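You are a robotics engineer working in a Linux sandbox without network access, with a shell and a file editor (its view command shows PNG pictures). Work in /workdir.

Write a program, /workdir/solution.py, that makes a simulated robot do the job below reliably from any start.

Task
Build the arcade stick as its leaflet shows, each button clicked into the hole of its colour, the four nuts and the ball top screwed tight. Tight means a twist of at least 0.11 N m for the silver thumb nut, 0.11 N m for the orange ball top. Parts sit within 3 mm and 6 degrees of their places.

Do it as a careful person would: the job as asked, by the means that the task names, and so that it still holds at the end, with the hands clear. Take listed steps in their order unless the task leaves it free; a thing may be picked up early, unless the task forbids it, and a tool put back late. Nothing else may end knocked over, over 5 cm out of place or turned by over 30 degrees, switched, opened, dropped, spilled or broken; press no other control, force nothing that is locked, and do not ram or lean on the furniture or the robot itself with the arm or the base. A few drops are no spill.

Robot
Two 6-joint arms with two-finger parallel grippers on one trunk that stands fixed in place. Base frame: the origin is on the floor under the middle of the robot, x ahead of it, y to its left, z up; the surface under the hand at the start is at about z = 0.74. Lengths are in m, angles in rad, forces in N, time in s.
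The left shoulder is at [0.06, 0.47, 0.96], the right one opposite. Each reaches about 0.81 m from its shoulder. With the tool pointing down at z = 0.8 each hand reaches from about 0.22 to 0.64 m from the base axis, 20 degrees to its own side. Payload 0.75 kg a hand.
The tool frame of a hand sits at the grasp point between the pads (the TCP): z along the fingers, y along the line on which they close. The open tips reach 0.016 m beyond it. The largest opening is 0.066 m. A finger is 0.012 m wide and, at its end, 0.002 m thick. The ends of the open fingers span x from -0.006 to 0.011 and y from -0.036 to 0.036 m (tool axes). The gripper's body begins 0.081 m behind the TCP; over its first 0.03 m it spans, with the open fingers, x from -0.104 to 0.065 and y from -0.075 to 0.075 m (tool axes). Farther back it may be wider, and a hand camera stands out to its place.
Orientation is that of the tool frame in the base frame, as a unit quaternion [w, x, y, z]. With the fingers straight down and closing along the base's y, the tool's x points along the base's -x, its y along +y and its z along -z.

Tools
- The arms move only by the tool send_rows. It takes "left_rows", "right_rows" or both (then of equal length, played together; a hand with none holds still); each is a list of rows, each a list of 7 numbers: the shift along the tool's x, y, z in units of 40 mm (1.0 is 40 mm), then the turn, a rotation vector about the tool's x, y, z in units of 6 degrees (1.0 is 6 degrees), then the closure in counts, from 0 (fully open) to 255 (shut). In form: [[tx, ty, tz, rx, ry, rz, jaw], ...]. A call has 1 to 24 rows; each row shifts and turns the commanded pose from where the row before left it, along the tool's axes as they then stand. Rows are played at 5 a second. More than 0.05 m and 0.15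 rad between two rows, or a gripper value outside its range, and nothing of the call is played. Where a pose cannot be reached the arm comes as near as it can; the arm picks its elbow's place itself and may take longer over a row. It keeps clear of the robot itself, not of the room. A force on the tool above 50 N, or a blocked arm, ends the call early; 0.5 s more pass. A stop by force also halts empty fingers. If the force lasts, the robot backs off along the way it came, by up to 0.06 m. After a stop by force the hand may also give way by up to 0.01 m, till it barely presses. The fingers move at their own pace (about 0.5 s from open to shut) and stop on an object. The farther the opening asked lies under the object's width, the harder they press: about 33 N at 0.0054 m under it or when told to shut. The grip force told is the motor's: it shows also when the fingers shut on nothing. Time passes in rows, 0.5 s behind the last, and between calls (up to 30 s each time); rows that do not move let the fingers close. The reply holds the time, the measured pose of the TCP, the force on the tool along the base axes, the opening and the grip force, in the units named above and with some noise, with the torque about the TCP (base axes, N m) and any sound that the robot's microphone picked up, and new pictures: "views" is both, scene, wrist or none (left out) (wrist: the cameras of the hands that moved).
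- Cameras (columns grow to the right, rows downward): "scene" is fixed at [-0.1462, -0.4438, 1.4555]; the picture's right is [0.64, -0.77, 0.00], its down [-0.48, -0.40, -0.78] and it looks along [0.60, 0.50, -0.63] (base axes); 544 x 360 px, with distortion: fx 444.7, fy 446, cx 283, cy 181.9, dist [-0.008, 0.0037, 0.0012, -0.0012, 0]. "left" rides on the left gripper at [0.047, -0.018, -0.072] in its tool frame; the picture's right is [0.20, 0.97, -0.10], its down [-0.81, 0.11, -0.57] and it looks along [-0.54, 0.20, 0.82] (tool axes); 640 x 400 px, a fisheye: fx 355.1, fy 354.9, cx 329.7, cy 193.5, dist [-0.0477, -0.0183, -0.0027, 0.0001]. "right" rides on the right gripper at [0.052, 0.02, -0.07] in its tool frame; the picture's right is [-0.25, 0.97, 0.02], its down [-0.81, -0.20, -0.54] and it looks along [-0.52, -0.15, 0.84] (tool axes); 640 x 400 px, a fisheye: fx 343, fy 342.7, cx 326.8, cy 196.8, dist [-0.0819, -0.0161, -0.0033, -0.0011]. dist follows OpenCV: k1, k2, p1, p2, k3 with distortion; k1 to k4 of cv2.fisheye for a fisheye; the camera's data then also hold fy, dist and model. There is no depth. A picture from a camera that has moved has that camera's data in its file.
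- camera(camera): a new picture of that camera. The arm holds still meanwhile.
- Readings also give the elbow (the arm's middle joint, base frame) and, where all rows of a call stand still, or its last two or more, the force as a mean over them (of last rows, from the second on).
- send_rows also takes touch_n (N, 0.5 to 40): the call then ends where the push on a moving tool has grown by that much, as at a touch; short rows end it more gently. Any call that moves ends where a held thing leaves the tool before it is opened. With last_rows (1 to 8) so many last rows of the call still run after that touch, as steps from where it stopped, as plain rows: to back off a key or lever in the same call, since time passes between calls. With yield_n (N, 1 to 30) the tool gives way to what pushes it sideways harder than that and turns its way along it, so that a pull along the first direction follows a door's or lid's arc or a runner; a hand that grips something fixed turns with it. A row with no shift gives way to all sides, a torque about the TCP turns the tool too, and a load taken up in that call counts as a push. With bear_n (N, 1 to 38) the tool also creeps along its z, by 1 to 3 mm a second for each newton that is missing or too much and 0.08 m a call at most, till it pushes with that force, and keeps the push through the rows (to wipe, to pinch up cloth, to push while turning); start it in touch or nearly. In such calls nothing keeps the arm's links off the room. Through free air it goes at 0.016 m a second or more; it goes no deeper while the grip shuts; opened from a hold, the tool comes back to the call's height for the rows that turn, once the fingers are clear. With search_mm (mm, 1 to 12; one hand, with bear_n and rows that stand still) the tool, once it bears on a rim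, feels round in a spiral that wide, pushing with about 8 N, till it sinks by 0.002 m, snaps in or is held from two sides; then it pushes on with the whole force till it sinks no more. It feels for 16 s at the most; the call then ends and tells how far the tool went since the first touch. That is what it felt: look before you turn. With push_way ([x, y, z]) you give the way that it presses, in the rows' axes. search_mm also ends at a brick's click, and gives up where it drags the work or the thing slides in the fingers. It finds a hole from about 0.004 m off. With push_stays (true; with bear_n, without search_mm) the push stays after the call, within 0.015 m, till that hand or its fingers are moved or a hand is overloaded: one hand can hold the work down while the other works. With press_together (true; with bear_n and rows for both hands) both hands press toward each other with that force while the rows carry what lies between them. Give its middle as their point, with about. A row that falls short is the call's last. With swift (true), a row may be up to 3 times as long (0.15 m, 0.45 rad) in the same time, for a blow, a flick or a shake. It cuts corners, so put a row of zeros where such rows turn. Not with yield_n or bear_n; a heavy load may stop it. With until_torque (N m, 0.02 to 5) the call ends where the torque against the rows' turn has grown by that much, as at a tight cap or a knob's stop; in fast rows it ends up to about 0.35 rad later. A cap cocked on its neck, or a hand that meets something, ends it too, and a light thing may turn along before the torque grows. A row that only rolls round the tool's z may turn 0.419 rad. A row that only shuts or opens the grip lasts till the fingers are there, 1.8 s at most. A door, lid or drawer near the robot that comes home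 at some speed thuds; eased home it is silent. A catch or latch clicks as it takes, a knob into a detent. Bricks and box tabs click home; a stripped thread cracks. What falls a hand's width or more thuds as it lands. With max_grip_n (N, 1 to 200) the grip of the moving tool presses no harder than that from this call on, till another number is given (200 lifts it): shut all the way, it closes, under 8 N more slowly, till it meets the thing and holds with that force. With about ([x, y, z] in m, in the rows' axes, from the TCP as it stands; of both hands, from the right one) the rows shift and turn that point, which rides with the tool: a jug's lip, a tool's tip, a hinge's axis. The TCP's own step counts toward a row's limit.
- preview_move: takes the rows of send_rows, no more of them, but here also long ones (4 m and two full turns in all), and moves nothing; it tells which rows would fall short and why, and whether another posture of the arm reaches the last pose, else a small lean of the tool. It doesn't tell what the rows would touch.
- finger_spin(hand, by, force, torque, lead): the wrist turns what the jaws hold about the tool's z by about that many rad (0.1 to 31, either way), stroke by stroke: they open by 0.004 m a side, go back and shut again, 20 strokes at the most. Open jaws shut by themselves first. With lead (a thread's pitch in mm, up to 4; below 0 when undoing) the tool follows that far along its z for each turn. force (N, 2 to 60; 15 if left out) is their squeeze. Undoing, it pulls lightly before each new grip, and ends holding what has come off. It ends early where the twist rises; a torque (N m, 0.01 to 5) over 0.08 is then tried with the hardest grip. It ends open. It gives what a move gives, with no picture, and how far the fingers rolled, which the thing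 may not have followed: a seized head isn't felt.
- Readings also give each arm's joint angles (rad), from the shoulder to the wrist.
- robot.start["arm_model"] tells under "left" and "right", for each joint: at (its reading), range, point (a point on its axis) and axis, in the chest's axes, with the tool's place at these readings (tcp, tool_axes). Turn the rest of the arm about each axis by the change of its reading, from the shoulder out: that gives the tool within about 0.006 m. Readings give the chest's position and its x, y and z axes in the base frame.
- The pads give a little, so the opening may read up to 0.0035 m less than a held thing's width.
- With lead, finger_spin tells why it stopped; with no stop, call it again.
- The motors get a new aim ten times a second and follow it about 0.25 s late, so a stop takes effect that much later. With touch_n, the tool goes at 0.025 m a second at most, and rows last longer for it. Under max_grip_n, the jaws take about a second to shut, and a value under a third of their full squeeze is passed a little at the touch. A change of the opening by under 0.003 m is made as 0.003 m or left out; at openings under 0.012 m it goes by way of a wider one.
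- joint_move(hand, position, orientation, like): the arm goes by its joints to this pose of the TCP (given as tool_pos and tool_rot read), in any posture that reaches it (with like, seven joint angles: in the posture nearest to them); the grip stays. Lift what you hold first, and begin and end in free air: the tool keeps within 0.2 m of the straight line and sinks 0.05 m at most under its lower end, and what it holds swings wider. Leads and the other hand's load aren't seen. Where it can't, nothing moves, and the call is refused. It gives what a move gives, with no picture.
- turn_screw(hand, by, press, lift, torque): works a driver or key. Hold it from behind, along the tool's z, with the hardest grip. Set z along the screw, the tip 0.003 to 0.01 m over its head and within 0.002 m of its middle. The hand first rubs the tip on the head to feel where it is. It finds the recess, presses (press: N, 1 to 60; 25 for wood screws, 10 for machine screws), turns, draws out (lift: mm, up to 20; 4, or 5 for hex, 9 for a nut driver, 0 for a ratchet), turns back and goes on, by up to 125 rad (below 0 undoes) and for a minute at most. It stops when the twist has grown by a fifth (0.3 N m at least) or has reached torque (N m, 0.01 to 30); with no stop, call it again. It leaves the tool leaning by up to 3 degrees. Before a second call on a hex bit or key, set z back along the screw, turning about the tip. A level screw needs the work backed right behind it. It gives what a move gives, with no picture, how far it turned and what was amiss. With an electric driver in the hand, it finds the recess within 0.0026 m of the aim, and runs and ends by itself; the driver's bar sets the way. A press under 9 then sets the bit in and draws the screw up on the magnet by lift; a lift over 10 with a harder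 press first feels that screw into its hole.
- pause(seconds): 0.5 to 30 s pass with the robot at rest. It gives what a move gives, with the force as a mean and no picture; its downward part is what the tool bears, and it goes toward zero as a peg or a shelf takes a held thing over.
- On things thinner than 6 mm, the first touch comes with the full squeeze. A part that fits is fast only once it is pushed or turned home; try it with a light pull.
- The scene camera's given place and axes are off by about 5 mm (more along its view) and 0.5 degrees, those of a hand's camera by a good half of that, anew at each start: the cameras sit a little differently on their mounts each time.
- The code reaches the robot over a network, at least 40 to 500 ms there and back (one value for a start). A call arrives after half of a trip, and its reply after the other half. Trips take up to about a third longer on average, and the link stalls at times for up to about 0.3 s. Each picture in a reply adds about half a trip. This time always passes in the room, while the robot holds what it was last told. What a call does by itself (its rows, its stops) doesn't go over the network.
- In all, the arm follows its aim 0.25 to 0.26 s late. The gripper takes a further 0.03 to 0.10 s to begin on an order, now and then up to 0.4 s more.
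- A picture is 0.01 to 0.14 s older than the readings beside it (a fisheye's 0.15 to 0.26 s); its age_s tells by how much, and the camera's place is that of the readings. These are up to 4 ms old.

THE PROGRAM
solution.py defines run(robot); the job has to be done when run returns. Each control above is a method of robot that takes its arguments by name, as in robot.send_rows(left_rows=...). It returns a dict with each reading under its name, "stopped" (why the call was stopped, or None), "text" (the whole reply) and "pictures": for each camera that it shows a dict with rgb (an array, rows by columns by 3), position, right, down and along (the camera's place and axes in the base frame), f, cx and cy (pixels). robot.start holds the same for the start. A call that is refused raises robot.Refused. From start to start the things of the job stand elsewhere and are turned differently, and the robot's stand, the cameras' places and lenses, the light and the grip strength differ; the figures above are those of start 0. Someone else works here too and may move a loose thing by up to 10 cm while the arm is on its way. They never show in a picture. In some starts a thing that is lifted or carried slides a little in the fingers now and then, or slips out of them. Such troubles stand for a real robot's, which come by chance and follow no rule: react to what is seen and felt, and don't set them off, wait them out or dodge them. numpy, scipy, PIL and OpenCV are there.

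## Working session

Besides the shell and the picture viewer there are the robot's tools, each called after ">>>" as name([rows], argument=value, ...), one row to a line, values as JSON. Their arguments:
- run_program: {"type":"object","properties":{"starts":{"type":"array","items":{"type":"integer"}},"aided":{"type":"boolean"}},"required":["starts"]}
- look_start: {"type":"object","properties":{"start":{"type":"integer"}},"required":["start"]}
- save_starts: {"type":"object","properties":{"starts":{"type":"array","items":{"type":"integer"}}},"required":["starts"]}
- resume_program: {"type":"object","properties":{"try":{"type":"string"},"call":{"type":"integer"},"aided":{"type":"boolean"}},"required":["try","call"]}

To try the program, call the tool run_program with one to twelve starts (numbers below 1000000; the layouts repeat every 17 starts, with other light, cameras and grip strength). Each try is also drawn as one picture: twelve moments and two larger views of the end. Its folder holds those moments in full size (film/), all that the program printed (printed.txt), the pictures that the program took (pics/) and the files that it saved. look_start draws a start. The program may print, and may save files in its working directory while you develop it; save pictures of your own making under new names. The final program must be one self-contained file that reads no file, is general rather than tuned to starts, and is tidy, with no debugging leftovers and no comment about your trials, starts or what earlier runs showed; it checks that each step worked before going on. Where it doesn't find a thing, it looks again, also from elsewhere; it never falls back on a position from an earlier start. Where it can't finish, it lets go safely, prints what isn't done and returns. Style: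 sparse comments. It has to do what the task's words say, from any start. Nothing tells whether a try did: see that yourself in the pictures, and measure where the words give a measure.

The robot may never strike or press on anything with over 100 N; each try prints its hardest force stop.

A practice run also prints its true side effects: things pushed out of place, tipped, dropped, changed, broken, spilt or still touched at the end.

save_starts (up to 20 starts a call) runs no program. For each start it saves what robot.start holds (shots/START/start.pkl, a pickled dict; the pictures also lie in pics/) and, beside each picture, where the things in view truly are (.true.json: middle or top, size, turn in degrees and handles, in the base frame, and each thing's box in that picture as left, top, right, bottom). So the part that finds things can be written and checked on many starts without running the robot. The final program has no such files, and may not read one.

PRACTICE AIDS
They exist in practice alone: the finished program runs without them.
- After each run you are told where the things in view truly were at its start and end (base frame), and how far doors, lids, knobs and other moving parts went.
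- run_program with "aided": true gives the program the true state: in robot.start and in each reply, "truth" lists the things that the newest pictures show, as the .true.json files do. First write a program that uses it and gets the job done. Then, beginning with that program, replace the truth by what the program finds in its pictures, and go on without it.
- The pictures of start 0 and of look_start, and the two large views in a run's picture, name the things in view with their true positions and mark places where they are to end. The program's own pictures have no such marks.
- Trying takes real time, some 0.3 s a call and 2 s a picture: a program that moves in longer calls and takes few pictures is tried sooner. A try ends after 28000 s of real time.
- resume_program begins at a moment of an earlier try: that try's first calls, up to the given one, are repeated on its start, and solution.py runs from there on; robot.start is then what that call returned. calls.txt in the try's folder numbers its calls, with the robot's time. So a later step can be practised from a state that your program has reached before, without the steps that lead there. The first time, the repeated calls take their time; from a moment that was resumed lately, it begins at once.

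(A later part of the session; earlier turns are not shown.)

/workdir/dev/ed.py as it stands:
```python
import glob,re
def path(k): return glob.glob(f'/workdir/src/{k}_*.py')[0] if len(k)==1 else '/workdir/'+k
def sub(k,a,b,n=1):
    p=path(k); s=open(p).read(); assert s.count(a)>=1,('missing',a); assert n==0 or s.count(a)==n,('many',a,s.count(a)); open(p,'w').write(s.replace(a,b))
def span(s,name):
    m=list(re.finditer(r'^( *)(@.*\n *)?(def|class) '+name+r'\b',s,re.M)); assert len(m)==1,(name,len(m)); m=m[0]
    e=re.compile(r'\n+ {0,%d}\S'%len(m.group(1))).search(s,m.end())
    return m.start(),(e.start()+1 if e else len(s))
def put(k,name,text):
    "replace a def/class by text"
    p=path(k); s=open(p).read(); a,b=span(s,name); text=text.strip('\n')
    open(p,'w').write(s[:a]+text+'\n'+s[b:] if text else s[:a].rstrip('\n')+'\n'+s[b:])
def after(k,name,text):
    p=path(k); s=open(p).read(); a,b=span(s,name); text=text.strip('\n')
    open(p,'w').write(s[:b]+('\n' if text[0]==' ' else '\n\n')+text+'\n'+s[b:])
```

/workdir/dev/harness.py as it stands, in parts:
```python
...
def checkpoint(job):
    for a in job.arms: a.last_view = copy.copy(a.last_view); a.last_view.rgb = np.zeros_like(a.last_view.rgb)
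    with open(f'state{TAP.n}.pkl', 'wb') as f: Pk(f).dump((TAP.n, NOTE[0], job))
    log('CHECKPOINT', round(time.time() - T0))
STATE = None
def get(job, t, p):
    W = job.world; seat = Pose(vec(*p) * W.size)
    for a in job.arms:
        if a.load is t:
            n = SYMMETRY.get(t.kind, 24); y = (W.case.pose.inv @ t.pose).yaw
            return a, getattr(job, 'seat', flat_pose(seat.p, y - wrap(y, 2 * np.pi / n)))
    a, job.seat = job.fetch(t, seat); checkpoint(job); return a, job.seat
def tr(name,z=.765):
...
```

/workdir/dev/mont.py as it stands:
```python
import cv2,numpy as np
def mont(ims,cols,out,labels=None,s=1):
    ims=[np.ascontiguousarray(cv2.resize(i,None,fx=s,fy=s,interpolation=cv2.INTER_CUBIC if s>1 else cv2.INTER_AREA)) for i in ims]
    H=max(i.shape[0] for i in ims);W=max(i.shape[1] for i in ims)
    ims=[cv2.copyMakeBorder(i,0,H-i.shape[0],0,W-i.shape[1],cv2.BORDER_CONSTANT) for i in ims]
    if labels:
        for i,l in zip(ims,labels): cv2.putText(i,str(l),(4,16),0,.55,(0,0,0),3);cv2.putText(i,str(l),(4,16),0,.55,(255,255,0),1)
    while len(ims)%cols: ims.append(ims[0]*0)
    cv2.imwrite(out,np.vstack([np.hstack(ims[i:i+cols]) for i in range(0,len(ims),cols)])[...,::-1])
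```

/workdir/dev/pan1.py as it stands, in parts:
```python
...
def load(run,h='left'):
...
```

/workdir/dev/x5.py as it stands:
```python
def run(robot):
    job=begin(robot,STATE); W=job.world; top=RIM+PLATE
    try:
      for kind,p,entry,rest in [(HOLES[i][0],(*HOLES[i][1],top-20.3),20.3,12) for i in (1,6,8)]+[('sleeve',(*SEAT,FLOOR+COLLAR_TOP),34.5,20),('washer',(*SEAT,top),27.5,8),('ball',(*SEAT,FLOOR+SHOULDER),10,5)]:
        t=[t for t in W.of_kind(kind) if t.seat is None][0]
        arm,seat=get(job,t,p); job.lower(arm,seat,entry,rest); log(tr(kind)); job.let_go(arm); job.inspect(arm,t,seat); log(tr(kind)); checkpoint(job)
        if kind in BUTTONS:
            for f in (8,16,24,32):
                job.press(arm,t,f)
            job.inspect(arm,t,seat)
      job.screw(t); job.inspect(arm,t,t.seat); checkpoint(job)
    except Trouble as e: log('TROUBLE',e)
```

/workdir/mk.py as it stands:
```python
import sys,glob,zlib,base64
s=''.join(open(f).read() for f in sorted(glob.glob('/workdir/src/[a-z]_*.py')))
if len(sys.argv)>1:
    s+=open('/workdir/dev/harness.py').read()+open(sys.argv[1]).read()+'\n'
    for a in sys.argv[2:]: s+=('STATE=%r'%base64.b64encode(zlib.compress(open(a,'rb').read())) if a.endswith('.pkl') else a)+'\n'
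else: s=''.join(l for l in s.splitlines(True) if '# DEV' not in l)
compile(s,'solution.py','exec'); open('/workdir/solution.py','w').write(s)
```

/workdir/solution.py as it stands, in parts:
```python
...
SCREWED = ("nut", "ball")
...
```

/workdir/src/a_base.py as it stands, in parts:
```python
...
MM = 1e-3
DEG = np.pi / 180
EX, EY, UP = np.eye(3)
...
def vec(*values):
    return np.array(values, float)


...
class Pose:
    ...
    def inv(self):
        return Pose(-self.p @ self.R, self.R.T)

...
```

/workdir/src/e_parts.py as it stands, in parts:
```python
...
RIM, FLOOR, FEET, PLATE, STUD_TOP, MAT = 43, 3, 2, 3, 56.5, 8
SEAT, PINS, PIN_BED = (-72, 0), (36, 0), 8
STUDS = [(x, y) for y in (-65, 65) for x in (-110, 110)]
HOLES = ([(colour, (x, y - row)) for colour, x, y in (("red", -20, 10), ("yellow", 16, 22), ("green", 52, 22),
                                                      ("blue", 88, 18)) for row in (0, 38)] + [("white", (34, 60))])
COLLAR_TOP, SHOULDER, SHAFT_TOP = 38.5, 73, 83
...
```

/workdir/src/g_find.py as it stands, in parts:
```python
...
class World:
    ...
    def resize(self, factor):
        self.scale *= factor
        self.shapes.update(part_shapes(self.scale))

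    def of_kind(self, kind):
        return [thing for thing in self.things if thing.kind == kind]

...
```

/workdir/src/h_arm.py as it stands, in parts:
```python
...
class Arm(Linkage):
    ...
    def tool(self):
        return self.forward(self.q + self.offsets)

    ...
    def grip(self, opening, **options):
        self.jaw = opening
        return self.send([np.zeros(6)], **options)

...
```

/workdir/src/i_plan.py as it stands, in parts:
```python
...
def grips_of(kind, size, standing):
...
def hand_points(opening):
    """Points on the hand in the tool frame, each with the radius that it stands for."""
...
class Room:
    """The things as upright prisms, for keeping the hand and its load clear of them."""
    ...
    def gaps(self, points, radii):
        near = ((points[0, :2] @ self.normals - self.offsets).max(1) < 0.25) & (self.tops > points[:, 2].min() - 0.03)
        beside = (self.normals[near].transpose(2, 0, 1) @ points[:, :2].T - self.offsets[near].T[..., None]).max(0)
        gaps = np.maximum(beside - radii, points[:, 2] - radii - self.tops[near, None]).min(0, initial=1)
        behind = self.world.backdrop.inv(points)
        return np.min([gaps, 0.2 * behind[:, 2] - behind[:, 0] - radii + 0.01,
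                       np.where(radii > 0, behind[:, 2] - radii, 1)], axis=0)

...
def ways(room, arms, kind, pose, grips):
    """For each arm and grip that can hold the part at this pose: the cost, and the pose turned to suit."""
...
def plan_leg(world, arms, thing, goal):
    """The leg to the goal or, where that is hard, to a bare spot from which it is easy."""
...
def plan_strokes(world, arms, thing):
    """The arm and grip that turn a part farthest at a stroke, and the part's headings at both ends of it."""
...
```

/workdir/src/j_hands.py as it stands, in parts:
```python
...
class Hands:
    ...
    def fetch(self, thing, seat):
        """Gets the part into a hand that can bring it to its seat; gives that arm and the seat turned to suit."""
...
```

>>> resume_program(try="031_start114", call=343, aided=true)

```text
start 114: the program ran to its end; ended at 635 s after 0 calls; force stops 0; side effects: none; picture: runs/032_start114/film.png
truly, at the start (base frame, m): encoder board middle [0.546, -0.156, 0.751], turned 141.0 degrees; lever unit middle [0.618, 0.128, 0.778], turned 22.0 degrees; control panel middle [0.475, 0.399, 0.753], turned -1.0 degrees; shaft sleeve middle [0.326, 0.293, 0.753], turned -112.0 degrees; dust washer middle [0.342, 0.127, 0.747], turned 68.0 degrees; silver thumb nut middle [0.305, 0.205, 0.745], turned 75.0 degrees; silver thumb nut middle [0.306, 0.287, 0.745], turned 176.0 degrees; silver thumb nut middle [0.389, 0.292, 0.745], turned 10.0 degrees; silver thumb nut middle [0.372, 0.191, 0.745], turned 100.0 degrees; red arcade button middle [0.35, 0.018, 0.752], turned 96.0 degrees; red arcade button middle [0.287, -0.045, 0.752], turned -160.0 degrees; yellow arcade button middle [0.381, -0.058, 0.752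], turned -25.0 degrees; yellow arcade button middle [0.409, -0.007, 0.752], turned 107.0 degrees; green arcade button middle [0.454, -0.084, 0.752], turned -5.0 degrees; green arcade button middle [0.296, 0.043, 0.752], turned 129.0 degrees; blue arcade button middle [0.364, -0.194, 0.752], turned -173.0 degrees
truly, at the end (base frame, m): encoder board middle [0.475, 0.107, 0.753], turned -97.0 degrees; lever unit middle [0.489, 0.21, 0.783], turned 83.0 degrees; control panel middle [0.48, 0.141, 0.783], turned -97.0 degrees; shaft sleeve middle [0.326, 0.293, 0.753], turned -112.0 degrees; dust washer middle [0.342, 0.127, 0.747], turned 68.0 degrees; silver thumb nut middle [0.305, 0.205, 0.745], turned 75.0 degrees; silver thumb nut middle [0.306, 0.287, 0.745], turned 176.0 degrees; silver thumb nut middle [0.431, 0.254, 0.791], turned 41.0 degrees; silver thumb nut middle [0.529, 0.029, 0.791], turned 55.0 degrees; red arcade button middle [0.35, 0.018, 0.752], turned 96.0 degrees; red arcade button middle [0.287, -0.045, 0.752], turned -160.0 degrees; yellow arcade button middle [0.381, -0.058, 0.752], turned -25.0 degrees; yellow arcade button middle [0.409, -0.007, 0.752], turned 107.0 degrees; green arcade button middle [0.454, -0.084, 0.752], turned -5.0 degrees; green arcade button middle [0.296, 0.043, 0.752], turned 129.0 degrees; blue arcade button middle [0.364, -0.194, 0.752], turned -173.0 degrees
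```

```bash
cd /workdir && cut -c1-220 runs/032_start114/log.txt; cat runs/032_start114/printed.txt | tail
```

```text
343@635 TROUBLE no way to bring the red to its place
```

```bash
cd /workdir && cat > /tmp/e.py <<'EOF'
import sys; sys.path.insert(0,'/workdir/dev')
from ed import *
sub('dev/harness.py','def get(job, t, p):','def get(job, t, p, rest=0):')
sub('dev/harness.py','a, job.seat = job.fetch(t, seat); checkpoint(job)','a, job.seat = job.fetch(t, seat + rest * W.size * UP); job.seat = job.seat - rest * W.size * UP; checkpoint(job)')
sub('dev/x5.py','get(job,t,p)','get(job,t,p,rest)')
EOF
python3 /tmp/e.py; python3 mk.py dev/x5.py runs/031_start114/state343.pkl
cat > dev/plan0.py <<'EOF'
from lib import *
for n in sys.argv[1:]:
    S,A,V,W=pickle.load(open(f'/tmp/b{n}.pkl','rb')); arms=list(A.values()); t0=time.time(); out=[]
    W.level=W.case.pose.p[2]-FEET*W.size; W.resize(1)
    top=RIM+PLATE
    steps=[('board',(*PINS,PIN_BED),0),('lever',(*SEAT,FLOOR),0),('panel',(0,0,RIM),0)]+[('nut',(*s,top),4.5) for s in STUDS]+[(c,(*p,top-20.3),12) for c,p in HOLES]+[('sleeve',(*SEAT,FLOOR+COLLAR_TOP),20),('washer',(*SEAT,top),8),('ball',(*SEAT,FLOOR+SHOULDER),5)]
    for k,p,rest in steps:
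        seat=Pose(vec(*p)*W.size); goal=W.case.pose@seat; t=[t for t in W.of_kind(k) if t.seat is None][0]; s=k[:3]+('_' if t.pose.tilt>.5 else ':')
        for i in range(3):
            l=plan_leg(W,arms,t,goal+rest*W.size*UP)
            if not np.isfinite(l.cost): s+='XX'; break
            s+=f'{l.arm.side[0]}{l.grip.lean/DEG:.0f}({l.cost:.0f})'; t.pose=l.end
            if l.final: break
        t.pose=goal; t.seat=seat
        if k in SCREWED:
            try: a,g,y,sw=plan_strokes(W,arms,t); s+=f'[{a.side[0]}{g.lean/DEG:.0f} {sw:.1f}]'
            except Trouble: s+='[XX]'
        out.append(s)
    print(int(n)%17,' '.join(out),round(time.time()-t0),flush=True)
EOF
cd dev; OMP_NUM_THREADS=1 nohup python3 plan0.py 102 103 104 105 106 107 108 109 110 111 112 113 114 115 117 118 > /tmp/plan0.txt 2>&1 &
```

```text
(no output)
```

>>> resume_program(try="031_start114", call=343, aided=true)

```text
start 114: the program ran to its end; ended at 1140 s after 310 calls; force stops 0; side effects: none; picture: runs/033_start114/film.png
truly, at the start (base frame, m): encoder board middle [0.546, -0.156, 0.751], turned 141.0 degrees; lever unit middle [0.618, 0.128, 0.778], turned 22.0 degrees; control panel middle [0.475, 0.399, 0.753], turned -1.0 degrees; shaft sleeve middle [0.326, 0.293, 0.753], turned -112.0 degrees; dust washer middle [0.342, 0.127, 0.747], turned 68.0 degrees; silver thumb nut middle [0.305, 0.205, 0.745], turned 75.0 degrees; silver thumb nut middle [0.306, 0.287, 0.745], turned 176.0 degrees; silver thumb nut middle [0.389, 0.292, 0.745], turned 10.0 degrees; silver thumb nut middle [0.372, 0.191, 0.745], turned 100.0 degrees; red arcade button middle [0.35, 0.018, 0.752], turned 96.0 degrees; red arcade button middle [0.287, -0.045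, 0.752], turned -160.0 degrees; yellow arcade button middle [0.381, -0.058, 0.752], turned -25.0 degrees; yellow arcade button middle [0.409, -0.007, 0.752], turned 107.0 degrees; green arcade button middle [0.454, -0.084, 0.752], turned -5.0 degrees; green arcade button middle [0.296, 0.043, 0.752], turned 129.0 degrees; blue arcade button middle [0.364, -0.194, 0.752], turned -173.0 degrees
truly, at the end (base frame, m): encoder board middle [0.475, 0.106, 0.753], turned -97.0 degrees; lever unit middle [0.488, 0.21, 0.783], turned 82.0 degrees; control panel middle [0.48, 0.141, 0.783], turned -97.0 degrees; shaft sleeve middle [0.488, 0.209, 0.796], turned 171.0 degrees; dust washer middle [0.489, 0.21, 0.785], turned 65.0 degrees; silver thumb nut middle [0.305, 0.205, 0.745], turned 75.0 degrees; silver thumb nut middle [0.306, 0.287, 0.745], turned 176.0 degrees; silver thumb nut middle [0.431, 0.254, 0.791], turned 41.0 degrees; silver thumb nut middle [0.529, 0.028, 0.791], turned 55.0 degrees; red arcade button middle [0.35, 0.018, 0.752], turned 96.0 degrees; red arcade button middle [0.456, 0.163, 0.779], turned -119.0 degrees; yellow arcade button middle [0.381, -0.058, 0.752], turned -25.0 degrees; yellow arcade button middle [0.409, -0.007, 0.752], turned 107.0 degrees; green arcade button middle [0.454, -0.084, 0.752], turned -5.0 degrees; green arcade button middle [0.296, 0.043, 0.752], turned 129.0 degrees; blue arcade button middle [0.487, 0.055, 0.779], turned -67.0 degrees
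```

```bash
cd /workdir && cut -c1-220 runs/033_start114/log.txt; cat runs/033_start114/printed.txt | tail; cat /tmp/plan0.txt
```

```text
343@635 LEG red left 0 True [283.57 -45.17 737.86] [451.86 164.11 776.58]
345@638    #41 refind red 0.78/1.00 [-0.38  0.49  0.31] [-0.1 -0.1 -8.3] 0.777
348@644 gripped red 30.1 31.832 [ 1.9  -0.69  1.67]
350@645    #42 hold red 0.83/0.76 [0.3  1.29 1.3 ] [ 0. -0.  0.] 0.826 0.883
350@645 CHECKPOINT 12
352@649    #43 hold red 0.51/0.76 [-0.28  0.08  0.52] [-0.   0.1 -0.1] 0.512 0.353
352@649    #44 work panel 0.75/0.27 [ 0.39  0.05 -0.21] [ 0.1 -0.1 -0.1]
355@654   at [-2.03  2.18  2.85]
356@656   at [ 1.41  0.61 -1.38]
357@661   at [ 0.5  -0.55 -4.29]
358@663   at [  0.15   0.24 -10.74]
359@663 [([0.456, 0.164, 0.787], -119.0, 0, 0.773)]
363@668    #45 work panel 0.80/0.57 [0.25 0.28 0.07] [-0.   0.   0.1]
363@668    #46 inspect red 0.52/1.00 [-0.16  0.28  2.72] [ 0.  -0.1 -0. ]
364@668 [([0.456, 0.164, 0.78], -119.0, 0, 0.766)]
364@668 CHECKPOINT 47
369@675 pressed 8 [ 1.52 -1.63 27.89] [6.7, -3.3, 12.7] [([0.456, 0.164, 0.78], -119.0, 0, 0.766)]
374@683       >> send_rows heard: snap
375@683 pressed 16 [ 0.15 -1.08 26.87] [-0.8, 0.0, 18.0] [([0.456, 0.164, 0.779], -119.0, 0, 0.765)]
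381@692 pressed 24 [ 0.92 -0.48 26.7 ] [6.0, -3.9, 25.0] [([0.456, 0.164, 0.779], -119.0, 0, 0.765)]
387@700 pressed 32 [ 0.94 -0.77 26.62] [2.9, -3.1, 38.0] [([0.456, 0.164, 0.779], -119.0, 0, 0.765)]
390@704    #47 work panel 0.80/0.56 [-0.04  0.08 -0.14] [ 0. -0.  0.]
390@704    #48 inspect red 0.49/1.00 [-0.25  0.21  2.64] [-0. -0. -0.]
390@704 LEG blue right 32 True [ 362.26 -193.8   738.99] [483.31  55.57 776.43]
393@714    #49 refind blue 0.81/1.00 [ 1.27 -0.63 -0.16] [-0.2 -0.   0.9] 0.811
396@719 gripped blue 30.3 31.832 [-0.18 -0.65  0.81]
398@721    #50 hold blue 0.67/0.80 [ 1.95 -0.29 -0.13] [-1.4 -1.  -0.2] 0.588 0.672
398@721 CHECKPOINT 103
400@727    #51 hold blue 0.48/0.80 [-0.87 -0.94  0.46] [ 0.  -0.   0.2] 0.476 0.469
400@727    #52 work panel 0.91/0.27 [ 0.02 -0.34  0.47] [0.  0.1 0.1]
403@732   at [-0.37  0.67  4.09]
404@733   at [-0.36 -0.46 -2.65]
404@733   at [-0.36 -0.46 -2.65]
405@735   at [-0.85 -0.38 -8.98]
406@735 [([0.487, 0.055, 0.788], -66.0, 2, 0.774)]
410@740    #53 work panel 0.88/0.48 [-0.09 -0.13  0.26] [-0.   0.1 -0. ]
410@740    #54 inspect blue 0.39/1.00 [-0.11  0.01  2.69] [-0.  0.  0.]
411@740 [([0.487, 0.055, 0.78], -67.0, 0, 0.766)]
411@740 CHECKPOINT 131
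416@747 pressed 8 [ 0.65  1.37 30.33] [6.9, 6.8, 11.2] [([0.487, 0.055, 0.779], -67.0, 2, 0.765)]
421@756       >> send_rows heard: snap
422@756 pressed 16 [ 0.67  1.9  29.27] [0.3, 3.0, 13.8] [([0.487, 0.055, 0.779], -67.0, 0, 0.765)]
427@763 pressed 24 [ 0.65  0.59 28.79] [14.7, 17.8, 21.2] [([0.487, 0.055, 0.779], -67.0, 0, 0.765)]
433@772 pressed 32 [ 1.25  1.33 28.89] [15.0, 19.9, 25.8] [([0.487, 0.055, 0.779], -67.0, 0, 0.765)]
436@776    #55 work panel 0.88/0.50 [-0.49 -0.24  0.06] [-0. -0. -0.]
436@776    #56 inspect blue 0.35/1.00 [ 0.03 -0.17  1.2 ] [-0.  0.  0.]
436@776 LEG white right 0 False [ 554.41 -253.85  731.07] [337.   -28.   736.56]
438@780    #57 refind white 0.99/1.00 [ 1.23  0.91 -0.32] [-0.   0.   1.3] 0.985
441@786 gripped white 24.7 26.045 [2.02 0.87 1.08]
443@787    #58 hold white 0.69/0.73 [-1.23  1.24 -0.44] [0.  0.  0.2] 0.69 0.703
448@797 LEG white left 8 True [338.85 -27.86 736.56] [529.55 101.47 776.98]
452@810    #59 refind white 0.75/1.00 [ 0.98 -0.37  0.9 ] [ 0.1 -0.1  1.7] 0.747
457@817 gripped white 24.5 26.045 [ 0.33 -0.07  1.26]
459@819    #60 hold white 0.64/0.73 [0.26 1.03 2.8 ] [-0.6 -0.   1.3] 0.546 0.636
459@819 CHECKPOINT 223
461@823    #61 hold white 0.49/0.73 [-0.45  0.12  0.4 ] [-0.   0.   0.1] 0.487 0.489
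461@823    #62 work panel 0.94/0.18 [-0.1   0.34 -0.62] [ 0.  -0.2 -0.1]
464@828   at [ 0.29 -0.12  4.91]
465@829   at [ 0.47  0.54 -2.24]
465@829   at [ 0.47  0.54 -2.24]
466@831   at [ 0.32 -0.3  -8.66]
467@831 []
471@836    #63 work panel 0.94/0.19 [ 0.04  0.16 -0.08] [-0.   0.1 -0. ]
471@836    #64 inspect white 0.39/1.00 [0.11 0.01 3.93] [-0.1 -0.  -0. ]
472@836 []
472@836 CHECKPOINT 245
477@843 pressed 8 [ 0.1  -0.46 28.16] [5.2, -4.9, 13.9] []
481@850       >> send_rows heard: snap
482@850 pressed 16 [ 0.57 -0.42 27.16] [9.7, -7.3, 17.7] []
488@858 pressed 24 [ 0.24  0.72 27.08] [4.7, -4.6, 25.1] []
493@866 pressed 32 [ 1.66 -0.37 27.16] [15.3, -11.0, 30.9] []
496@870    #65 work panel 0.93/0.18 [0.01 0.22 0.05] [-0.  0. -0.]
496@870    #66 inspect white 0.50/1.00 [0.13 0.24 3.19] [-0.2 -0.  -0. ]
496@870 LEG sleeve left 0 True [323.54 294.24 737.68] [485.13 210.89 799.28]
498@873    #67 refind sleeve 0.88/1.00 [ 0.13 -0.48  0.29] [-0.2  0.3 -1.5] 0.884
501@878 gripped sleeve 11.7 12.54 [-0.75  0.36  0.3 ]
503@880    #68 hold sleeve 0.64/0.44 [0.54 0.13 0.36] [-0.1  0.1 -0. ] 0.639 0.667
503@880 CHECKPOINT 297
505@885    #69 hold sleeve 0.57/0.42 [-0.03  0.08  0.21] [-0.   0.1  0.1] 0.574 0.56
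505@885    #70 work panel 0.71/0.37 [ 0.43 -0.2  -0.38] [-0.1 -0.1 -0.1]
507@889   at [0.63 0.09 4.1 ]
508@890   at [-0.13  0.23 -2.87]
508@890   at [-0.13  0.23 -2.87]
509@892   at [ -1.    -0.51 -17.14]
510@892 [([0.488, 0.21, 0.81], -174.0, 1, 0.795)]
514@898    #71 work panel 0.70/0.28 [-0.04 -0.16 -0.02] [0.1 0.  0. ]
514@898    #72 inspect sleeve 0.69/0.52 [-0.41 -0.2  -0.55] [-0.   0.2  0. ]
515@898 [([0.488, 0.21, 0.796], -174.0, 0, 0.78)]
515@898 CHECKPOINT 322
515@898 LEG washer left 0 True [338.66 127.2  745.09] [485.55 210.51 791.66]
517@902    #73 refind washer 0.55/1.00 [0.53 0.09 0.01] [ 0.   0.  -5.1] 0.554
521@909 gripped washer 32.8 34.726 [ 0.27 -0.73  0.63]
523@910    #74 hold washer 0.59/0.82 [-0.59  0.97  0.92] [-0. -0. -0.] 0.594 0.644
523@910 CHECKPOINT 335
525@914    #75 hold washer 0.81/0.82 [-0.2   0.03  0.38] [ 0. -0. -0.] 0.806 0.828
525@914    #76 work panel 0.72/0.24 [-0.06 -0.05  0.21] [ 0.1 -0.   0.1]
527@918   at [-0.06 -0.14  3.13]
528@919   at [ 1.33 -1.29  0.26]
529@925   at [-2.02  2.07 -5.99]
530@926   at [ -0.19  -0.23 -20.38]
531@926 [([0.488, 0.21, 0.791], 65.0, 0, 0.79)]
535@931    #77 work panel 0.71/0.24 [ 0.21 -0.09 -0.29] [0. 0. 0.]
535@931    #78 inspect washer 0.99/0.62 [-0.1   0.02  0.63] [-0. -0. -0.]
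536@931 [([0.489, 0.21, 0.785], 65.0, 0, 0.784)]
536@931 CHECKPOINT 385
536@931 LEG ball right 0 False [ 475.23 -212.86  737.3 ] [337.   -28.   736.56]
539@940    #79 refind ball 0.97/1.00 [0.2  1.09 0.83] [ 0.  -0.   0.5] 0.975
545@949 gripped ball 31.6 32.99 [ 0.9  -1.02  1.57]
547@951    #80 hold ball 0.77/0.68 [-0.97  1.3  -0.72] [-0.   0.  -0.1] 0.771 0.748
552@960 LEG ball left 0 True [337.34 -27.44 736.56] [485.61 210.39 817.7 ]
556@973    #81 refind ball 0.93/1.00 [0.71 0.95 1.56] [ 0. -0. -1.] 0.928
562@983 gripped ball 31.6 32.99 [-0.75  0.58  0.48]
564@984    #82 hold ball 0.65/0.70 [0.25 0.45 0.43] [-0.  -0.  -0.4] 0.645 0.664
564@984 CHECKPOINT 430
566@988    #83 hold ball 0.89/0.70 [-0.39  0.14  0.87] [-0.  -0.   0.2] 0.892 0.91
566@988    #84 work panel 0.78/0.37 [-0.26  0.07  0.25] [-0.  -0.1  0. ]
569@994   at [ 0.53 -0.11  2.82]
570@995   at [-1.32  0.54 -2.47]
570@995   at [-1.32  0.54 -2.47]
571@996   at [-0.46  0.22 -3.92]
572@996 []
576@1001    #85 work panel 0.78/0.28 [ 0.16 -0.14 -0.03] [ 0.   0.1 -0. ]
576@1001    #86 inspect ball 0.94/0.69 [-0.22  0.33  5.99] [ 0.  0. -0.]
577@1001 []
577@1001 CHECKPOINT 457
577@1001 STROKES left 0.0 5.655
583@1017   swing 0.0 5.655 [-1.19  0.87 -0.51] [ -4. -36.  -3.  -3.  -2.   3.] 11.6 [0.2, 0.06, 0.11] [6.5, -3.2, -3.1] [0.63 0.04]
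584@1017 [([0.43, 0.254, 0.791], 41.0, 0, 0.784), ([0.529, 0.028, 0.791], 55.0, 0, 0.784)]
586@1025   swing 5.655 0 [-0.35 -0.74 -1.64] [  0. -35.  -8.   0.  -3. -12.] 0.0 [0.09, 0.06, -0.06] [-0.2, 0.5, -2.1] [ 0.47 -0.73]
588@1030   swing 5.655 5.655 [ 0.79  0.67 -0.15] [ -6. -38.   3.  -1.  -2.  -3.] 11.0 [0.03, 0.09, 0.07] [9.8, -6.1, -0.4] [ 0.91 -0.33]
589@1030 [([0.431, 0.254, 0.791], 41.0, 0, 0.784), ([0.529, 0.028, 0.791], 55.0, 0, 0.784)]
591@1037   swing 11.31 0 [-0.02 -0.4   0.71] [  2. -35. -13.  -4.   8.  -6.] 0.1 [-0.05, 0.08, -0.05] [6.1, -3.3, -3.1] [ 0.77 -0.97]
593@1042   swing 11.31 5.655 [0.06 0.02 0.08] [ -8. -37.   0.   2.  -2.  -4.] 11.3 [0.02, 0.0, 0.08] [5.5, -3.8, 0.2] [ 1.1  -0.66]
594@1042 [([0.431, 0.254, 0.791], 41.0, 0, 0.784), ([0.529, 0.028, 0.791], 55.0, 0, 0.784)]
596@1050   swing 16.965 0 [-0.5   1.03  1.4 ] [  2. -37. -14.   1.   6. -11.] 0.0 [0.02, -0.1, -0.13] [-1.0, -0.5, -3.6] [ 1.1  -0.69]
598@1055   swing 16.965 5.655 [ 0.43 -0.05 -0.17] [ -8. -39.   2.   2.   1.  -1.] 12.0 [0.02, 0.14, 0.08] [7.8, -3.3, -0.5] [ 0.6  -1.14]
599@1055 [([0.431, 0.254, 0.791], 41.0, 0, 0.784), ([0.529, 0.028, 0.791], 55.0, 0, 0.784)]
601@1062   swing 22.619 0 [-0.17 -0.14  1.96] [ -3. -39.  -6.   2.  10. -16.] 0.1 [-0.02, 0.01, -0.07] [9.5, -5.5, -2.3] [ 0.61 -1.08]
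603@1065   swing 22.619 0.42 [0.3  0.2  0.06] [ -3. -21. -10.   3.   7.  -3.] 30.0 [0.19, 0.2, 0.07] [4.1, -2.2, 3.3] [ 0.72 -0.99]
604@1067   swing 22.619 0.84 [0.47 0.21 0.09] [ -3.  -7. -12.   4.   6.  -4.] 29.5 [-0.12, 0.04, 0.14] [-9.9, 4.2, 6.8] [ 0.72 -0.99]
605@1068   swing 22.619 1.26 [0.51 0.07 0.03] [ -3. -23.  -6.   4.  -2.  -4.] 29.6 [0.09, 0.13, 0.06] [2.3, -0.3, 4.4] [ 0.72 -0.99]
606@1069   swing 22.619 1.68 [ 0.73  0.17 -0.24] [ -2. -34.  -9.   3.   5.   1.] 30.4 [0.12, 0.19, 0.11] [9.3, -3.9, -0.1] [ 0.72 -0.99]
607@1071   swing 22.619 2.1 [ 0.86 -0.13 -0.11] [  2.  -5. -15.   3.   7.   4.] 29.5 [-0.18, -0.08, 0.11] [-11.5, 5.6, 5.4] [ 0.72 -0.99]
608@1072   swing 22.619 2.52 [ 0.62 -0.45 -0.27] [  2.  -6. -12.   3.   1.   3.] 30.0 [-0.14, 0.12, 0.1] [-6.7, 4.5, 6.7] [ 0.72 -0.99]
609@1073   swing 22.619 2.94 [ 0.32 -0.52 -0.27] [  2. -23.  -6.   3.  -4.  -1.] 29.6 [0.11, 0.31, 0.08] [2.0, -1.0, 4.2] [ 0.72 -0.99]
610@1075   swing 22.619 3.36 [ 0.23 -0.59 -0.27] [  2. -36.  -5.   3.  -0.  -3.] 29.9 [-0.02, -0.01, 0.1] [6.4, -4.6, -0.9] [ 0.72 -0.99]
611@1076   swing 22.619 3.78 [-0.01 -0.66 -0.07] [ -3.  -6. -10.   3.   1.  -0.] 29.5 [-0.02, 0.42, 0.13] [-3.2, 1.4, 6.2] [ 0.72 -0.99]
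612@1077   swing 22.619 4.2 [-0.17 -0.54 -0.1 ] [ -2.  -6. -14.   1.   1.   6.] 30.0 [0.03, 0.54, 0.08] [-2.9, 2.6, 5.9] [ 0.72 -0.99]
613@1079   swing 22.619 4.62 [ 0.68 -0.27  0.44] [ -1.  -8. -11.   2.  -0.  -2.] 30.0 [0.06, 0.31, 0.04] [-6.6, 3.9, 5.5] [ 0.72 -0.99]
614@1080   swing 22.619 5.04 [ 0.74 -0.29  0.35] [ -8. -37.  -6.  -3.   5.   4.] 30.1 [0.01, 0.19, 0.11] [8.2, -3.2, -0.2] [ 0.72 -0.99]
615@1081   swing 22.619 5.46 [ 0.75 -0.2   0.47] [ -3. -23. -12.  -3.   8.   5.] 29.8 [0.06, 0.0, 0.09] [1.3, -1.3, 0.5] [ 0.72 -0.99]
616@1082   swing 22.619 5.655 [ 0.7  -0.31  0.47] [ -3. -39.  -3.  -3.   8.   3.] 30.1 [0.0, -0.08, 0.09] [5.9, -2.8, 0.2] [ 0.72 -0.99]
617@1082 [([0.431, 0.254, 0.791], 41.0, 0, 0.784), ([0.529, 0.028, 0.791], 55.0, 0, 0.784)]
619@1090   swing 28.274 0 [-0.05 -0.24  0.33] [  2. -36. -11.  -3.  10.  -8.] 0.0 [-0.03, 0.01, -0.09] [7.3, -4.5, -3.3] [ 0.78 -0.68]
621@1092   swing 28.274 0.42 [0.36 0.3  0.07] [ -2. -21. -10.   0.   8.   9.] 29.7 [-0.12, 0.04, 0.15] [1.0, -0.8, -0.5] [ 0.76 -0.69]
622@1094   swing 28.274 0.84 [0.47 0.28 0.23] [  1.  -6. -14.   2.  10.   7.] 29.7 [-0.2, -0.18, 0.14] [-7.7, 3.9, 2.0] [ 0.76 -0.69]
623@1095   swing 28.274 1.26 [0.71 0.5  0.2 ] [ -2. -22. -13.   3.   6.   7.] 30.2 [-0.25, -0.2, 0.15] [-6.4, 3.0, -0.9] [ 0.76 -0.69]
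624@1096   swing 28.274 1.68 [0.95 0.02 0.23] [  2. -21. -14.   5.   4.  -4.] 30.5 [0.11, 0.13, 0.06] [-4.6, 2.4, 0.1] [ 0.76 -0.69]
625@1098   swing 28.274 2.1 [ 1.06 -0.45  0.1 ] [ -1. -21. -14.   2.   5.   0.] 30.3 [0.11, 0.17, 0.05] [-1.7, 0.7, 2.6] [ 0.76 -0.69]
626@1099   swing 28.274 2.52 [ 0.96 -0.53  0.13] [  2. -22. -12.   2.  -0.  -1.] 30.0 [-0.03, -0.12, 0.12] [-7.3, 3.2, 0.0] [ 0.76 -0.69]
627@1100   swing 28.274 2.94 [ 0.7  -0.67  0.13] [  2. -22.  -8.   2.  -1.   6.] 30.2 [-0.17, 0.05, 0.16] [-3.4, 0.0, -0.3] [ 0.76 -0.69]
628@1102   swing 28.274 3.36 [ 0.29 -0.88  0.13] [  3. -22.  -8.   2.  -0.  -3.] 29.7 [0.08, 0.06, 0.14] [-2.3, 0.0, 0.2] [ 0.76 -0.69]
629@1103   swing 28.274 3.78 [-0.15 -0.86  0.34] [  3. -21. -11.   0.   4.  -2.] 30.8 [0.13, 0.27, 0.06] [3.5, -4.0, 1.6] [ 0.76 -0.69]
630@1104   swing 28.274 4.2 [-0.14 -0.99  0.03] [  3. -22. -13.  -1.   4.   3.] 29.8 [0.03, 0.07, 0.12] [-2.9, 0.1, 0.9] [ 0.76 -0.69]
631@1106   swing 28.274 4.62 [-0.52 -0.5   0.03] [  3. -21. -10.  -3.   2.   4.] 30.5 [0.11, 0.29, 0.06] [2.1, -0.8, -0.5] [ 0.76 -0.69]
632@1107   swing 28.274 5.04 [ 0.06 -0.62  0.82] [  1.  -8. -13.  -2.   5.   7.] 30.0 [-0.06, 0.27, 0.11] [-7.5, 3.6, 4.3] [ 0.76 -0.69]
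633@1108   swing 28.274 5.46 [ 0.23 -0.27  0.73] [ -8. -38.  -9.  -0.   5.   3.] 30.0 [0.05, 0.11, 0.15] [2.6, -1.1, -1.2] [ 0.76 -0.69]
634@1110   swing 28.274 5.655 [-0.22 -0.34  0.8 ] [ -7. -38.  -9.  -0.   7.   3.] 30.3 [-0.03, 0.0, 0.16] [4.0, -1.7, -0.8] [ 0.76 -0.69]
635@1110 [([0.431, 0.254, 0.791], 41.0, 0, 0.784), ([0.529, 0.028, 0.791], 55.0, 0, 0.784)]
637@1117   swing 33.929 0 [0.09 0.27 0.26] [  2. -35. -14.  -2.  10.  -8.] 0.0 [-0.04, -0.07, -0.06] [5.2, -2.0, -4.1] [ 0.83 -0.34]
639@1119   swing 33.929 0.42 [0.44 0.13 0.14] [  2. -23.  -5.  -1.   5.   0.] 30.0 [0.15, 0.13, 0.05] [5.5, -4.0, 1.9] [ 0.64 -0.51]
640@1121   swing 33.929 0.84 [0.21 0.47 0.17] [  2. -35.  -8.  -0.  12.  -1.] 30.3 [-0.06, -0.25, 0.11] [4.2, -2.5, -1.1] [ 0.64 -0.51]
641@1122   swing 33.929 1.26 [0.24 0.33 0.24] [  3.  -7. -12.  -1.   7.   2.] 29.5 [-0.2, -0.1, 0.15] [-9.7, 4.4, 4.4] [ 0.64 -0.51]
642@1123   swing 33.929 1.68 [0.22 0.24 0.09] [  1. -21. -12.   0.   8.   1.] 30.8 [-0.07, -0.18, 0.1] [-2.3, 0.9, 0.9] [ 0.64 -0.51]
643@1125   swing 33.929 2.1 [ 0.81  0.33 -0.04] [ -2. -20. -13.   2.   6.   5.] 29.8 [-0.29, -0.22, 0.15] [-5.8, 3.2, 0.2] [ 0.64 -0.51]
644@1126   swing 33.929 2.52 [ 0.59 -0.3   0.24] [ -2.  -8. -10.   1.   4.   2.] 29.8 [-0.18, -0.05, 0.14] [-7.1, 4.1, 4.3] [ 0.64 -0.51]
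645@1127   swing 33.929 2.94 [ 0.53 -0.37  0.23] [  2. -38.  -2.   2.   1.  -2.] 29.5 [0.01, 0.18, 0.11] [8.8, -5.3, -1.1] [ 0.64 -0.51]
646@1129   swing 33.929 3.36 [ 0.23 -0.84  0.09] [ -1. -37.  -2.   1.   1.  -0.] 30.5 [-0.06, -0.12, 0.16] [2.6, -1.1, -0.7] [ 0.64 -0.51]
647@1130   swing 33.929 3.78 [ 0.21 -0.5   0.32] [  1. -37.  -4.   5.   4.  11.] 30.0 [0.08, 0.1, 0.51] [8.6, -6.0, -0.2] [ 0.64 -0.51]
648@1131   swing 33.929 3.88 [ 0.24 -0.54  0.32] [ -9. -36.  -6.   5.   6.  40.] 30.5 [-0.11, 0.05, 1.13] [4.4, -3.8, 0.3] [ 0.64 -0.51]
649@1131 [([0.431, 0.254, 0.791], 41.0, 0, 0.784), ([0.529, 0.028, 0.791], 55.0, 0, 0.784)]
650@1136   swing 37.809 0 [0.2  0.95 1.75] [ -5. -40.  -3.   1.   7. -11.] 0.1 [-0.08, -0.04, -0.05] [8.4, -4.6, -1.7] [ 0.09 -0.54]
653@1139    #87 work panel 0.77/0.24 [ 0.24 -0.3  -0.07] [-0.1 -0.  -0.2]
653@1139    #88 inspect ball 0.92/0.71 [0.33 0.13 1.08] [-0.  0. -0.]
653@1139 CHECKPOINT 760
0 boa:r0(1)l24(2) lev:XX pan:l8(1) nut:l0(1)[l0 5.7] nut:r8(1)[r8 2.7] nut:l8(1)[l16 2.4] nut:l0(0)r32(3)[r40 1.4] red:r0(0)l8(1) red:r0(0)l8(1) yel:r0(0)l16(1) yel:l8(2) gre:l24(2) gre:r24(3) blu:r24(2) blu:r16(2) whi:r0(0)l24(3) sle:l8(1) was:l0(1) bal:r0(0)l8(0)[l0 5.7] 2
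1 boa:r24(2) lev:r48(5) pan:l32(3) nut:l16(1)[l0 5.7] nut:r24(2)[r0 5.7] nut:l32(3)[l32 0.6] nut:r16(2)[r24 2.2] red:r32(3) red:r24(3) yel:r24(2) yel:r24(3) gre:r16(2) gre:r16(2) blu:r8(1) blu:r8(1) whi:r-24(3) sle:l24(2) was:l24(3) bal:r0(0)l24(2)[l32 1.8] 1
2 boa:r8(2)l24(2) lev:r16(2)l0(0) pan:l0(1) nut:l0(1)[l0 5.7] nut:l0(1)[l0 5.7] nut:l0(1)[l0 5.8] nut:l-12(2)[l24 2.3] red:r0(0)l0(1) red:l0(1) yel:l8(1) yel:l0(1) gre:l0(0) gre:r0(0)l0(1) blu:l16(1) blu:r32(3) whi:r0(0)l0(1) sle:l8(2) was:l0(1) bal:l32(3)[l0 5.7] 2
3 boa:r0(0)l24(2) lev:l40(4) pan:l0(1) nut:l0(1)[l0 5.8] nut:l8(1)[l0 5.7] nut:l8(1)[l8 2.9] nut_l-48(6)[l40 1.3] red:r0(0)l8(1) red:l0(1) yel:l8(1) yel:r0(0)l8(1) gre:r0(0)l16(1) gre:l32(3) blu:l32(4) blu_r40(5) whi:r0(0)l16(2) sle:l0(0) was:l0(1) bal:l0(0)[l0 5.7] 2
4 boa:r-36(4) lev:r8(1)l0(0) pan:l0(1) nut:l0(1)[l0 5.7] nut:l0(1)[l0 5.8] nut:l8(1)[l0 5.7] nut:r24(2)[r32 1.7] red:l32(3) red:l8(1) yel:r0(0)l8(1) yel:r0(0)l0(1) gre:r32(3) gre:r-24(3) blu:l16(2) blu:l8(1) whi:l40(4) sle:l8(1) was:l0(1) bal:l-24(2)[l0 5.8] 2
5 boa:r0(1)l24(2) lev:l40(4) pan:l0(1) nut:l0(1)[l0 5.7] nut:l0(1)[l0 5.8] nut:l8(1)[l8 2.9] nut:l32(3)[r40 1.6] red:r0(0)l8(1) red:l0(1) yel:l8(1) yel:r0(0)l0(1) gre:r32(4) gre:r32(3) blu:l16(1) blu:r24(2) whi:r0(0)l16(2) sle:l0(0) was:l0(1) bal:l8(0)[l0 5.7] 2
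6 boa:r32(3) lev:r24(2)l16(1) pan:l16(1) nut:l-12(1)[l0 5.7] nut:l24(2)[r0 5.7] nut:l16(1)[l24 2.0] nut:r24(2)[r32 1.8] red:r0(0)l16(1) red:r32(3) yel:r32(3) yel:r24(3) gre:r-24(3) gre_r40(5) blu:r16(1) blu:r16(1) whi:r32(4) sle:l8(1) was:l8(1) bal:l16(1)[l16 2.7] 1
7 boa:r24(2) lev:r24(2)l0(0) pan:l0(1) nut:l0(1)[l0 5.7] nut:l8(1)[r0 5.8] nut:l0(1)[l0 5.7] nut:r-24(3)[r24 1.8] red:l0(1) red:r24(3) yel:l24(2) yel:r24(3) gre:l16(1) gre:r16(2) blu:r16(1) blu:r8(1) whi:r32(3) sle:l0(0) was:l0(1) bal:r0(0)l0(0)[l0 5.8] 1
8 boa:r16(2) lev:r40(4) pan:l8(1) nut:l16(2)[l0 5.7] nut:l24(2)[r0 5.8] nut:l8(1)[l16 2.7] nut:r16(1)[r16 2.0] red:l-24(4) red:r24(2) yel:r-24(2) yel:r16(3) gre:r16(1) gre:r8(1) blu:r-12(1) blu:r8(1) whi:r24(3) sle:l0(1) was:l0(1) bal:l8(0)[l0 5.7] 1
9 boa:XX lev:r16(1)l16(2) pan:l16(1) nut:l0(1)[l0 5.7] nut:l16(1)[l24 2.1] nut:l24(2)[l32 1.8] nut:l48(6)[r40 0.9] red:r0(0)l16(1) red:l8(1) yel:r0(0)l24(2) yel:l16(2) gre:r40(5) gre:l32(3) blu:r32(3) blu:r24(3) whi_r40(4)l32(3) sle:l8(1) was:l8(1) bal:l8(1)[l16 2.4] 2
10 boa:r8(1)l24(2) lev:l16(1) pan:l0(1) nut:l0(1)[l0 5.7] nut:l8(1)[l0 5.7] nut:l0(1)[l0 5.7] nut:l24(2)[l32 1.7] red:l0(1) red:r0(0)l0(1) yel:r0(0)l0(1) yel:r32(4) gre:r32(3) gre:r24(2) blu:r24(2) blu:l8(1) whi_r48(5) sle:l0(1) was:l0(1) bal:r0(0)l0(0)[l0 5.7] 2
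11 boa:r40(5)l0(1) lev:l24(2) pan:l0(1) nut:l0(2)[l0 5.7] nut:l0(1)[l0 5.7] nut:l-12(1)[l0 5.7] nut:l0(1)[l0 5.7] red:l0(1) red_l-48(4) yel:l24(2) yel:l0(1) gre:l32(3) gre_r40(4)l0(1) blu:r32(3)l0(1) blu:l-12(1) whi_l48(5) sle_l-60(6) was:l0(1) bal:l0(0)[l0 5.7] 2
12 boa:r0(1)l24(2) lev:l24(2) pan:l0(0) nut:l0(1)[l0 5.7] nut:l0(1)[l0 5.8] nut:l0(1)[l0 5.7] nut:l24(2)[l32 1.7] red:l0(1) red:l0(0) yel:l16(1) yel:l8(1) gre:l32(3) gre:l0(1) blu:r32(3) blu:r24(2) whi:r0(0)l8(1) sle:l0(1) was:l0(1) bal:r0(0)l0(0)[l0 5.7] 2
13 boa:r24(2) lev:r48(6) pan:XX nut:l8(1)[l0 5.7] nut:r32(3)[r0 5.7] nut:l32(3)[l32 0.6] nut:r32(3)[r24 2.1] red:r32(3) red:r24(3) yel:r24(3) yel:r24(3) gre:r16(2) gre:r16(2) blu:r8(1) blu:r8(1) whi:r32(3) sle:l24(2) was:l24(3) bal:r0(0)l24(2)[l32 1.8] 1
15 boa:r24(2) lev:r48(5) pan:l16(2) nut:l0(0)[l0 5.7] nut:l24(3)[r0 5.7] nut:l24(2)[l32 1.8] nut:r16(1)[r24 2.1] red:r32(3) red:r24(2) yel:r24(2) yel:r24(3) gre:r16(2) gre:r16(2) blu:r8(1) blu:r8(1) whi:r-24(3) sle_r-60(5) was:l8(2) bal:l24(2)[l24 2.4] 1
16 boa:r32(4)l16(1) lev:XX pan:l0(1) nut:l0(1)[l0 5.7] nut:l8(1)[l0 5.7] nut:l0(1)[l0 5.7] nut:l32(3)[l40 1.4] red:r0(0)l8(1) red:l24(2) yel:l16(1) yel:XX gre:r32(3)l16(1) gre:l8(1) blu:l24(4) blu:r32(4) whi:l-36(4) sle:l0(0) was:l0(1) bal:l0(0)[l0 5.7] 2
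```

```bash
cd /workdir
cat > dev/plan1.py <<'EOF'
from lib import *
top=RIM+PLATE
for n,k,p,i in ((102,'lever',(*SEAT,FLOOR),0),(118,'lever',(*SEAT,FLOOR),0),(111,'board',(*PINS,PIN_BED),0),(115,'panel',(0,0,RIM),0),(118,'yellow',(16,22,60),1)):
    S,A,V,W=pickle.load(open(f'/tmp/b{n}.pkl','rb')); arms=list(A.values())
    W.level=W.case.pose.p[2]-FEET*W.size; W.resize(1)
    t=W.of_kind(k)[i]; room=Room(W,t); G=grips_of(k,W.size,True); goal=W.case.pose@Pose(vec(*p)*W.size)
    print(n%17,k,t.pose.p/MM,round(t.pose.yaw/DEG),'case',W.case.pose.p/MM,'in case frame',W.case.pose.inv(t.pose.p)/W.size,'backdrop',W.backdrop.inv(t.pose.p)[0]/MM)
    for nm,P in (('start',t.squared),('end',goal)):
        f=ways(room,arms,k,P,G); print('  ',nm,[(a.side[0],round(g.lean/DEG),round(g.tool.yaw/DEG),round(c[0],1)) for (a,g),c in f.items()][:12])
        if not f:
            old=Room.crowding; Room.crowding=lambda *a:0; f=ways(room,arms,k,P,G); Room.crowding=old
            for (a,g),c in sorted(f.items(),key=lambda kv:kv[1][0])[:8]:
                pts,r=hand_points(g.opening); gp=room.gaps((c[1]@g.tool)(pts),r); print('     free',a.side[0],round(g.lean/DEG),round(c[0],1),'gap',round(gp.min()/MM,1),pts[gp.argmin()]/MM,(c[1]@g.tool)(pts[gp.argmin()])/MM)
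EOF
cd dev; OMP_NUM_THREADS=1 python3 plan1.py; python3 -c "import threadpoolctl" ; cat top.py
```

```text
0 lever [645.52 -28.55 748.42] 12 case [519.98  78.8  749.97] in case frame [100.19 133.09  -1.55] backdrop -60.06508102461772
   start [('r', 48, -162, np.float64(3.0)), ('r', -48, -162, np.float64(3.7)), ('r', -48, -144, np.float64(3.6))]
   end [('l', 0, 180, np.float64(0.3)), ('l', 8, 180, np.float64(0.2)), ('l', 16, 180, np.float64(0.5)), ('l', 24, 180, np.float64(0.8)), ('l', 32, 180, np.float64(1.2)), ('l', 40, 180, np.float64(1.8)), ('l', 48, 180, np.float64(2.5)), ('l', 56, 180, np.float64(3.3)), ('l', 64, 180, np.float64(4.2)), ('l', -12, 180, np.float64(0.5)), ('l', -24, 180, np.float64(0.8)), ('l', -36, 180, np.float64(1.5))]
16 lever [649.84   1.37 741.55] 73 case [524.69 153.55 742.66] in case frame [157.05 122.27  -1.12] backdrop -79.32887133946286
   start []
   end [('l', 0, 180, np.float64(0.1)), ('l', 8, 180, np.float64(0.2)), ('l', 16, 180, np.float64(0.5)), ('l', 24, 180, np.float64(0.8)), ('l', 32, 180, np.float64(1.3)), ('l', 40, 180, np.float64(1.9)), ('l', 48, 180, np.float64(2.6)), ('l', 56, 180, np.float64(3.4)), ('l', 64, 180, np.float64(4.3)), ('l', -12, 180, np.float64(0.3)), ('l', -24, 180, np.float64(0.9)), ('l', -36, 180, np.float64(1.5))]
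9 board [ 567.78 -206.07  750.81] 120 case [556.55  92.72 744.61] in case frame [300.87  81.66   6.47] backdrop -108.90722677496012
   start [('r', 0, 180, np.float64(0.4)), ('r', 8, 180, np.float64(0.4)), ('r', 16, 180, np.float64(0.6)), ('r', 24, 180, np.float64(1.0)), ('r', 32, 180, np.float64(1.5)), ('r', -12, 180, np.float64(0.5)), ('r', -24, 180, np.float64(0.9)), ('r', 0, 0, np.float64(0.4)), ('r', 8, 0, np.float64(0.4)), ('r', 16, 0, np.float64(0.6)), ('r', 24, 0, np.float64(1.0)), ('r', 32, 0, np.float64(1.5))]
   end [('l', 16, -90, np.float64(1.6)), ('l', 24, -90, np.float64(1.8)), ('l', 32, -90, np.float64(2.4)), ('l', 40, -90, np.float64(3.2)), ('l', 48, -90, np.float64(6.7)), ('l', 56, -90, np.float64(8.6)), ('l', -24, -90, np.float64(2.2)), ('l', -36, -90, np.float64(2.9)), ('l', 24, -90, np.float64(1.9)), ('l', 32, -90, np.float64(2.3)), ('l', -24, -90, np.float64(2.1)), ('l', -36, -90, np.float64(3.2))]
13 panel [576.67 239.93 759.61] 160 case [541.85  -9.33 748.01] in case frame [-268.02  -28.1    12.42] backdrop -209.79591525512842
   start [('l', 0, 54, np.float64(0.3)), ('l', 0, -126, np.float64(0.4)), ('l', 8, 54, np.float64(0.3)), ('l', 8, -126, np.float64(0.8)), ('l', 16, 54, np.float64(0.5)), ('l', 24, 54, np.float64(0.8)), ('l', 32, 54, np.float64(1.3)), ('l', 40, 54, np.float64(1.8)), ('l', 48, 54, np.float64(2.8)), ('l', -12, -126, np.float64(0.5)), ('l', -24, -126, np.float64(0.8)), ('l', -36, -126, np.float64(1.5))]
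   end [('r', 24, -36, np.float64(1.1)), ('r', 32, -36, np.float64(1.3)), ('r', 40, -36, np.float64(2.3)), ('l', 32, -126, np.float64(1.3)), ('l', 40, -126, np.float64(2.1))]
16 yellow [659.42 -82.35 741.83] -7 case [524.69 153.55 742.66] in case frame [241.84 129.68  -0.84] backdrop -72.91350642396522
   start []
   end [('l', 8, 180, np.float64(0.3)), ('l', 16, 180, np.float64(0.4)), ('l', 24, 180, np.float64(0.8)), ('l', 32, 180, np.float64(1.2)), ('l', 40, 180, np.float64(1.8)), ('l', 48, 180, np.float64(2.4)), ('l', 56, 180, np.float64(3.2)), ('l', 64, 180, np.float64(4.3)), ('l', -12, 180, np.float64(0.6)), ('l', -24, 180, np.float64(0.9)), ('l', -36, 180, np.float64(1.5)), ('l', -48, 180, np.float64(2.4))]
from lib import *
ims=[]
for n in sys.argv[1:]:
    S,A,V,W=pickle.load(open(f'/tmp/b{n}.pkl','rb'))
    for v in V: v.rgb=v.rgb.astype(np.float32)
    pl=grid(.33,.6,1.25*MM)+vec(.47,.08,W.level+.005)
    im=mosaic(V,pl).clip(0,255).astype(np.uint8).copy()
    def px(p): return tuple(((p[:2]-pl[0,0,:2])/(1.25*MM)).round().astype(int).tolist())
    for s in(.47,-.47): cv2.circle(im,px(vec(.06,s,0)),int(.585/1.25/MM),(255,255,0),1)
    for t in W.things: cv2.circle(im,px(t.middle),2,(255,0,255),-1)
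    for s in STUDS: cv2.circle(im,px(W.case.pose(vec(*s,0)*W.size)),3,(255,0,0),-1)
    ims.append(np.ascontiguousarray(im.transpose(1,0,2)[::-1,::-1]))
from PIL import Image
Image.fromarray(np.vstack([np.hstack(ims[i:i+2]) for i in range(0,len(ims),2)])).save('/workdir/v/a.png')Traceback (most recent call last):
  File "<string>", line 1, in <module>
    import threadpoolctl
ModuleNotFoundError: No module named 'threadpoolctl'
```

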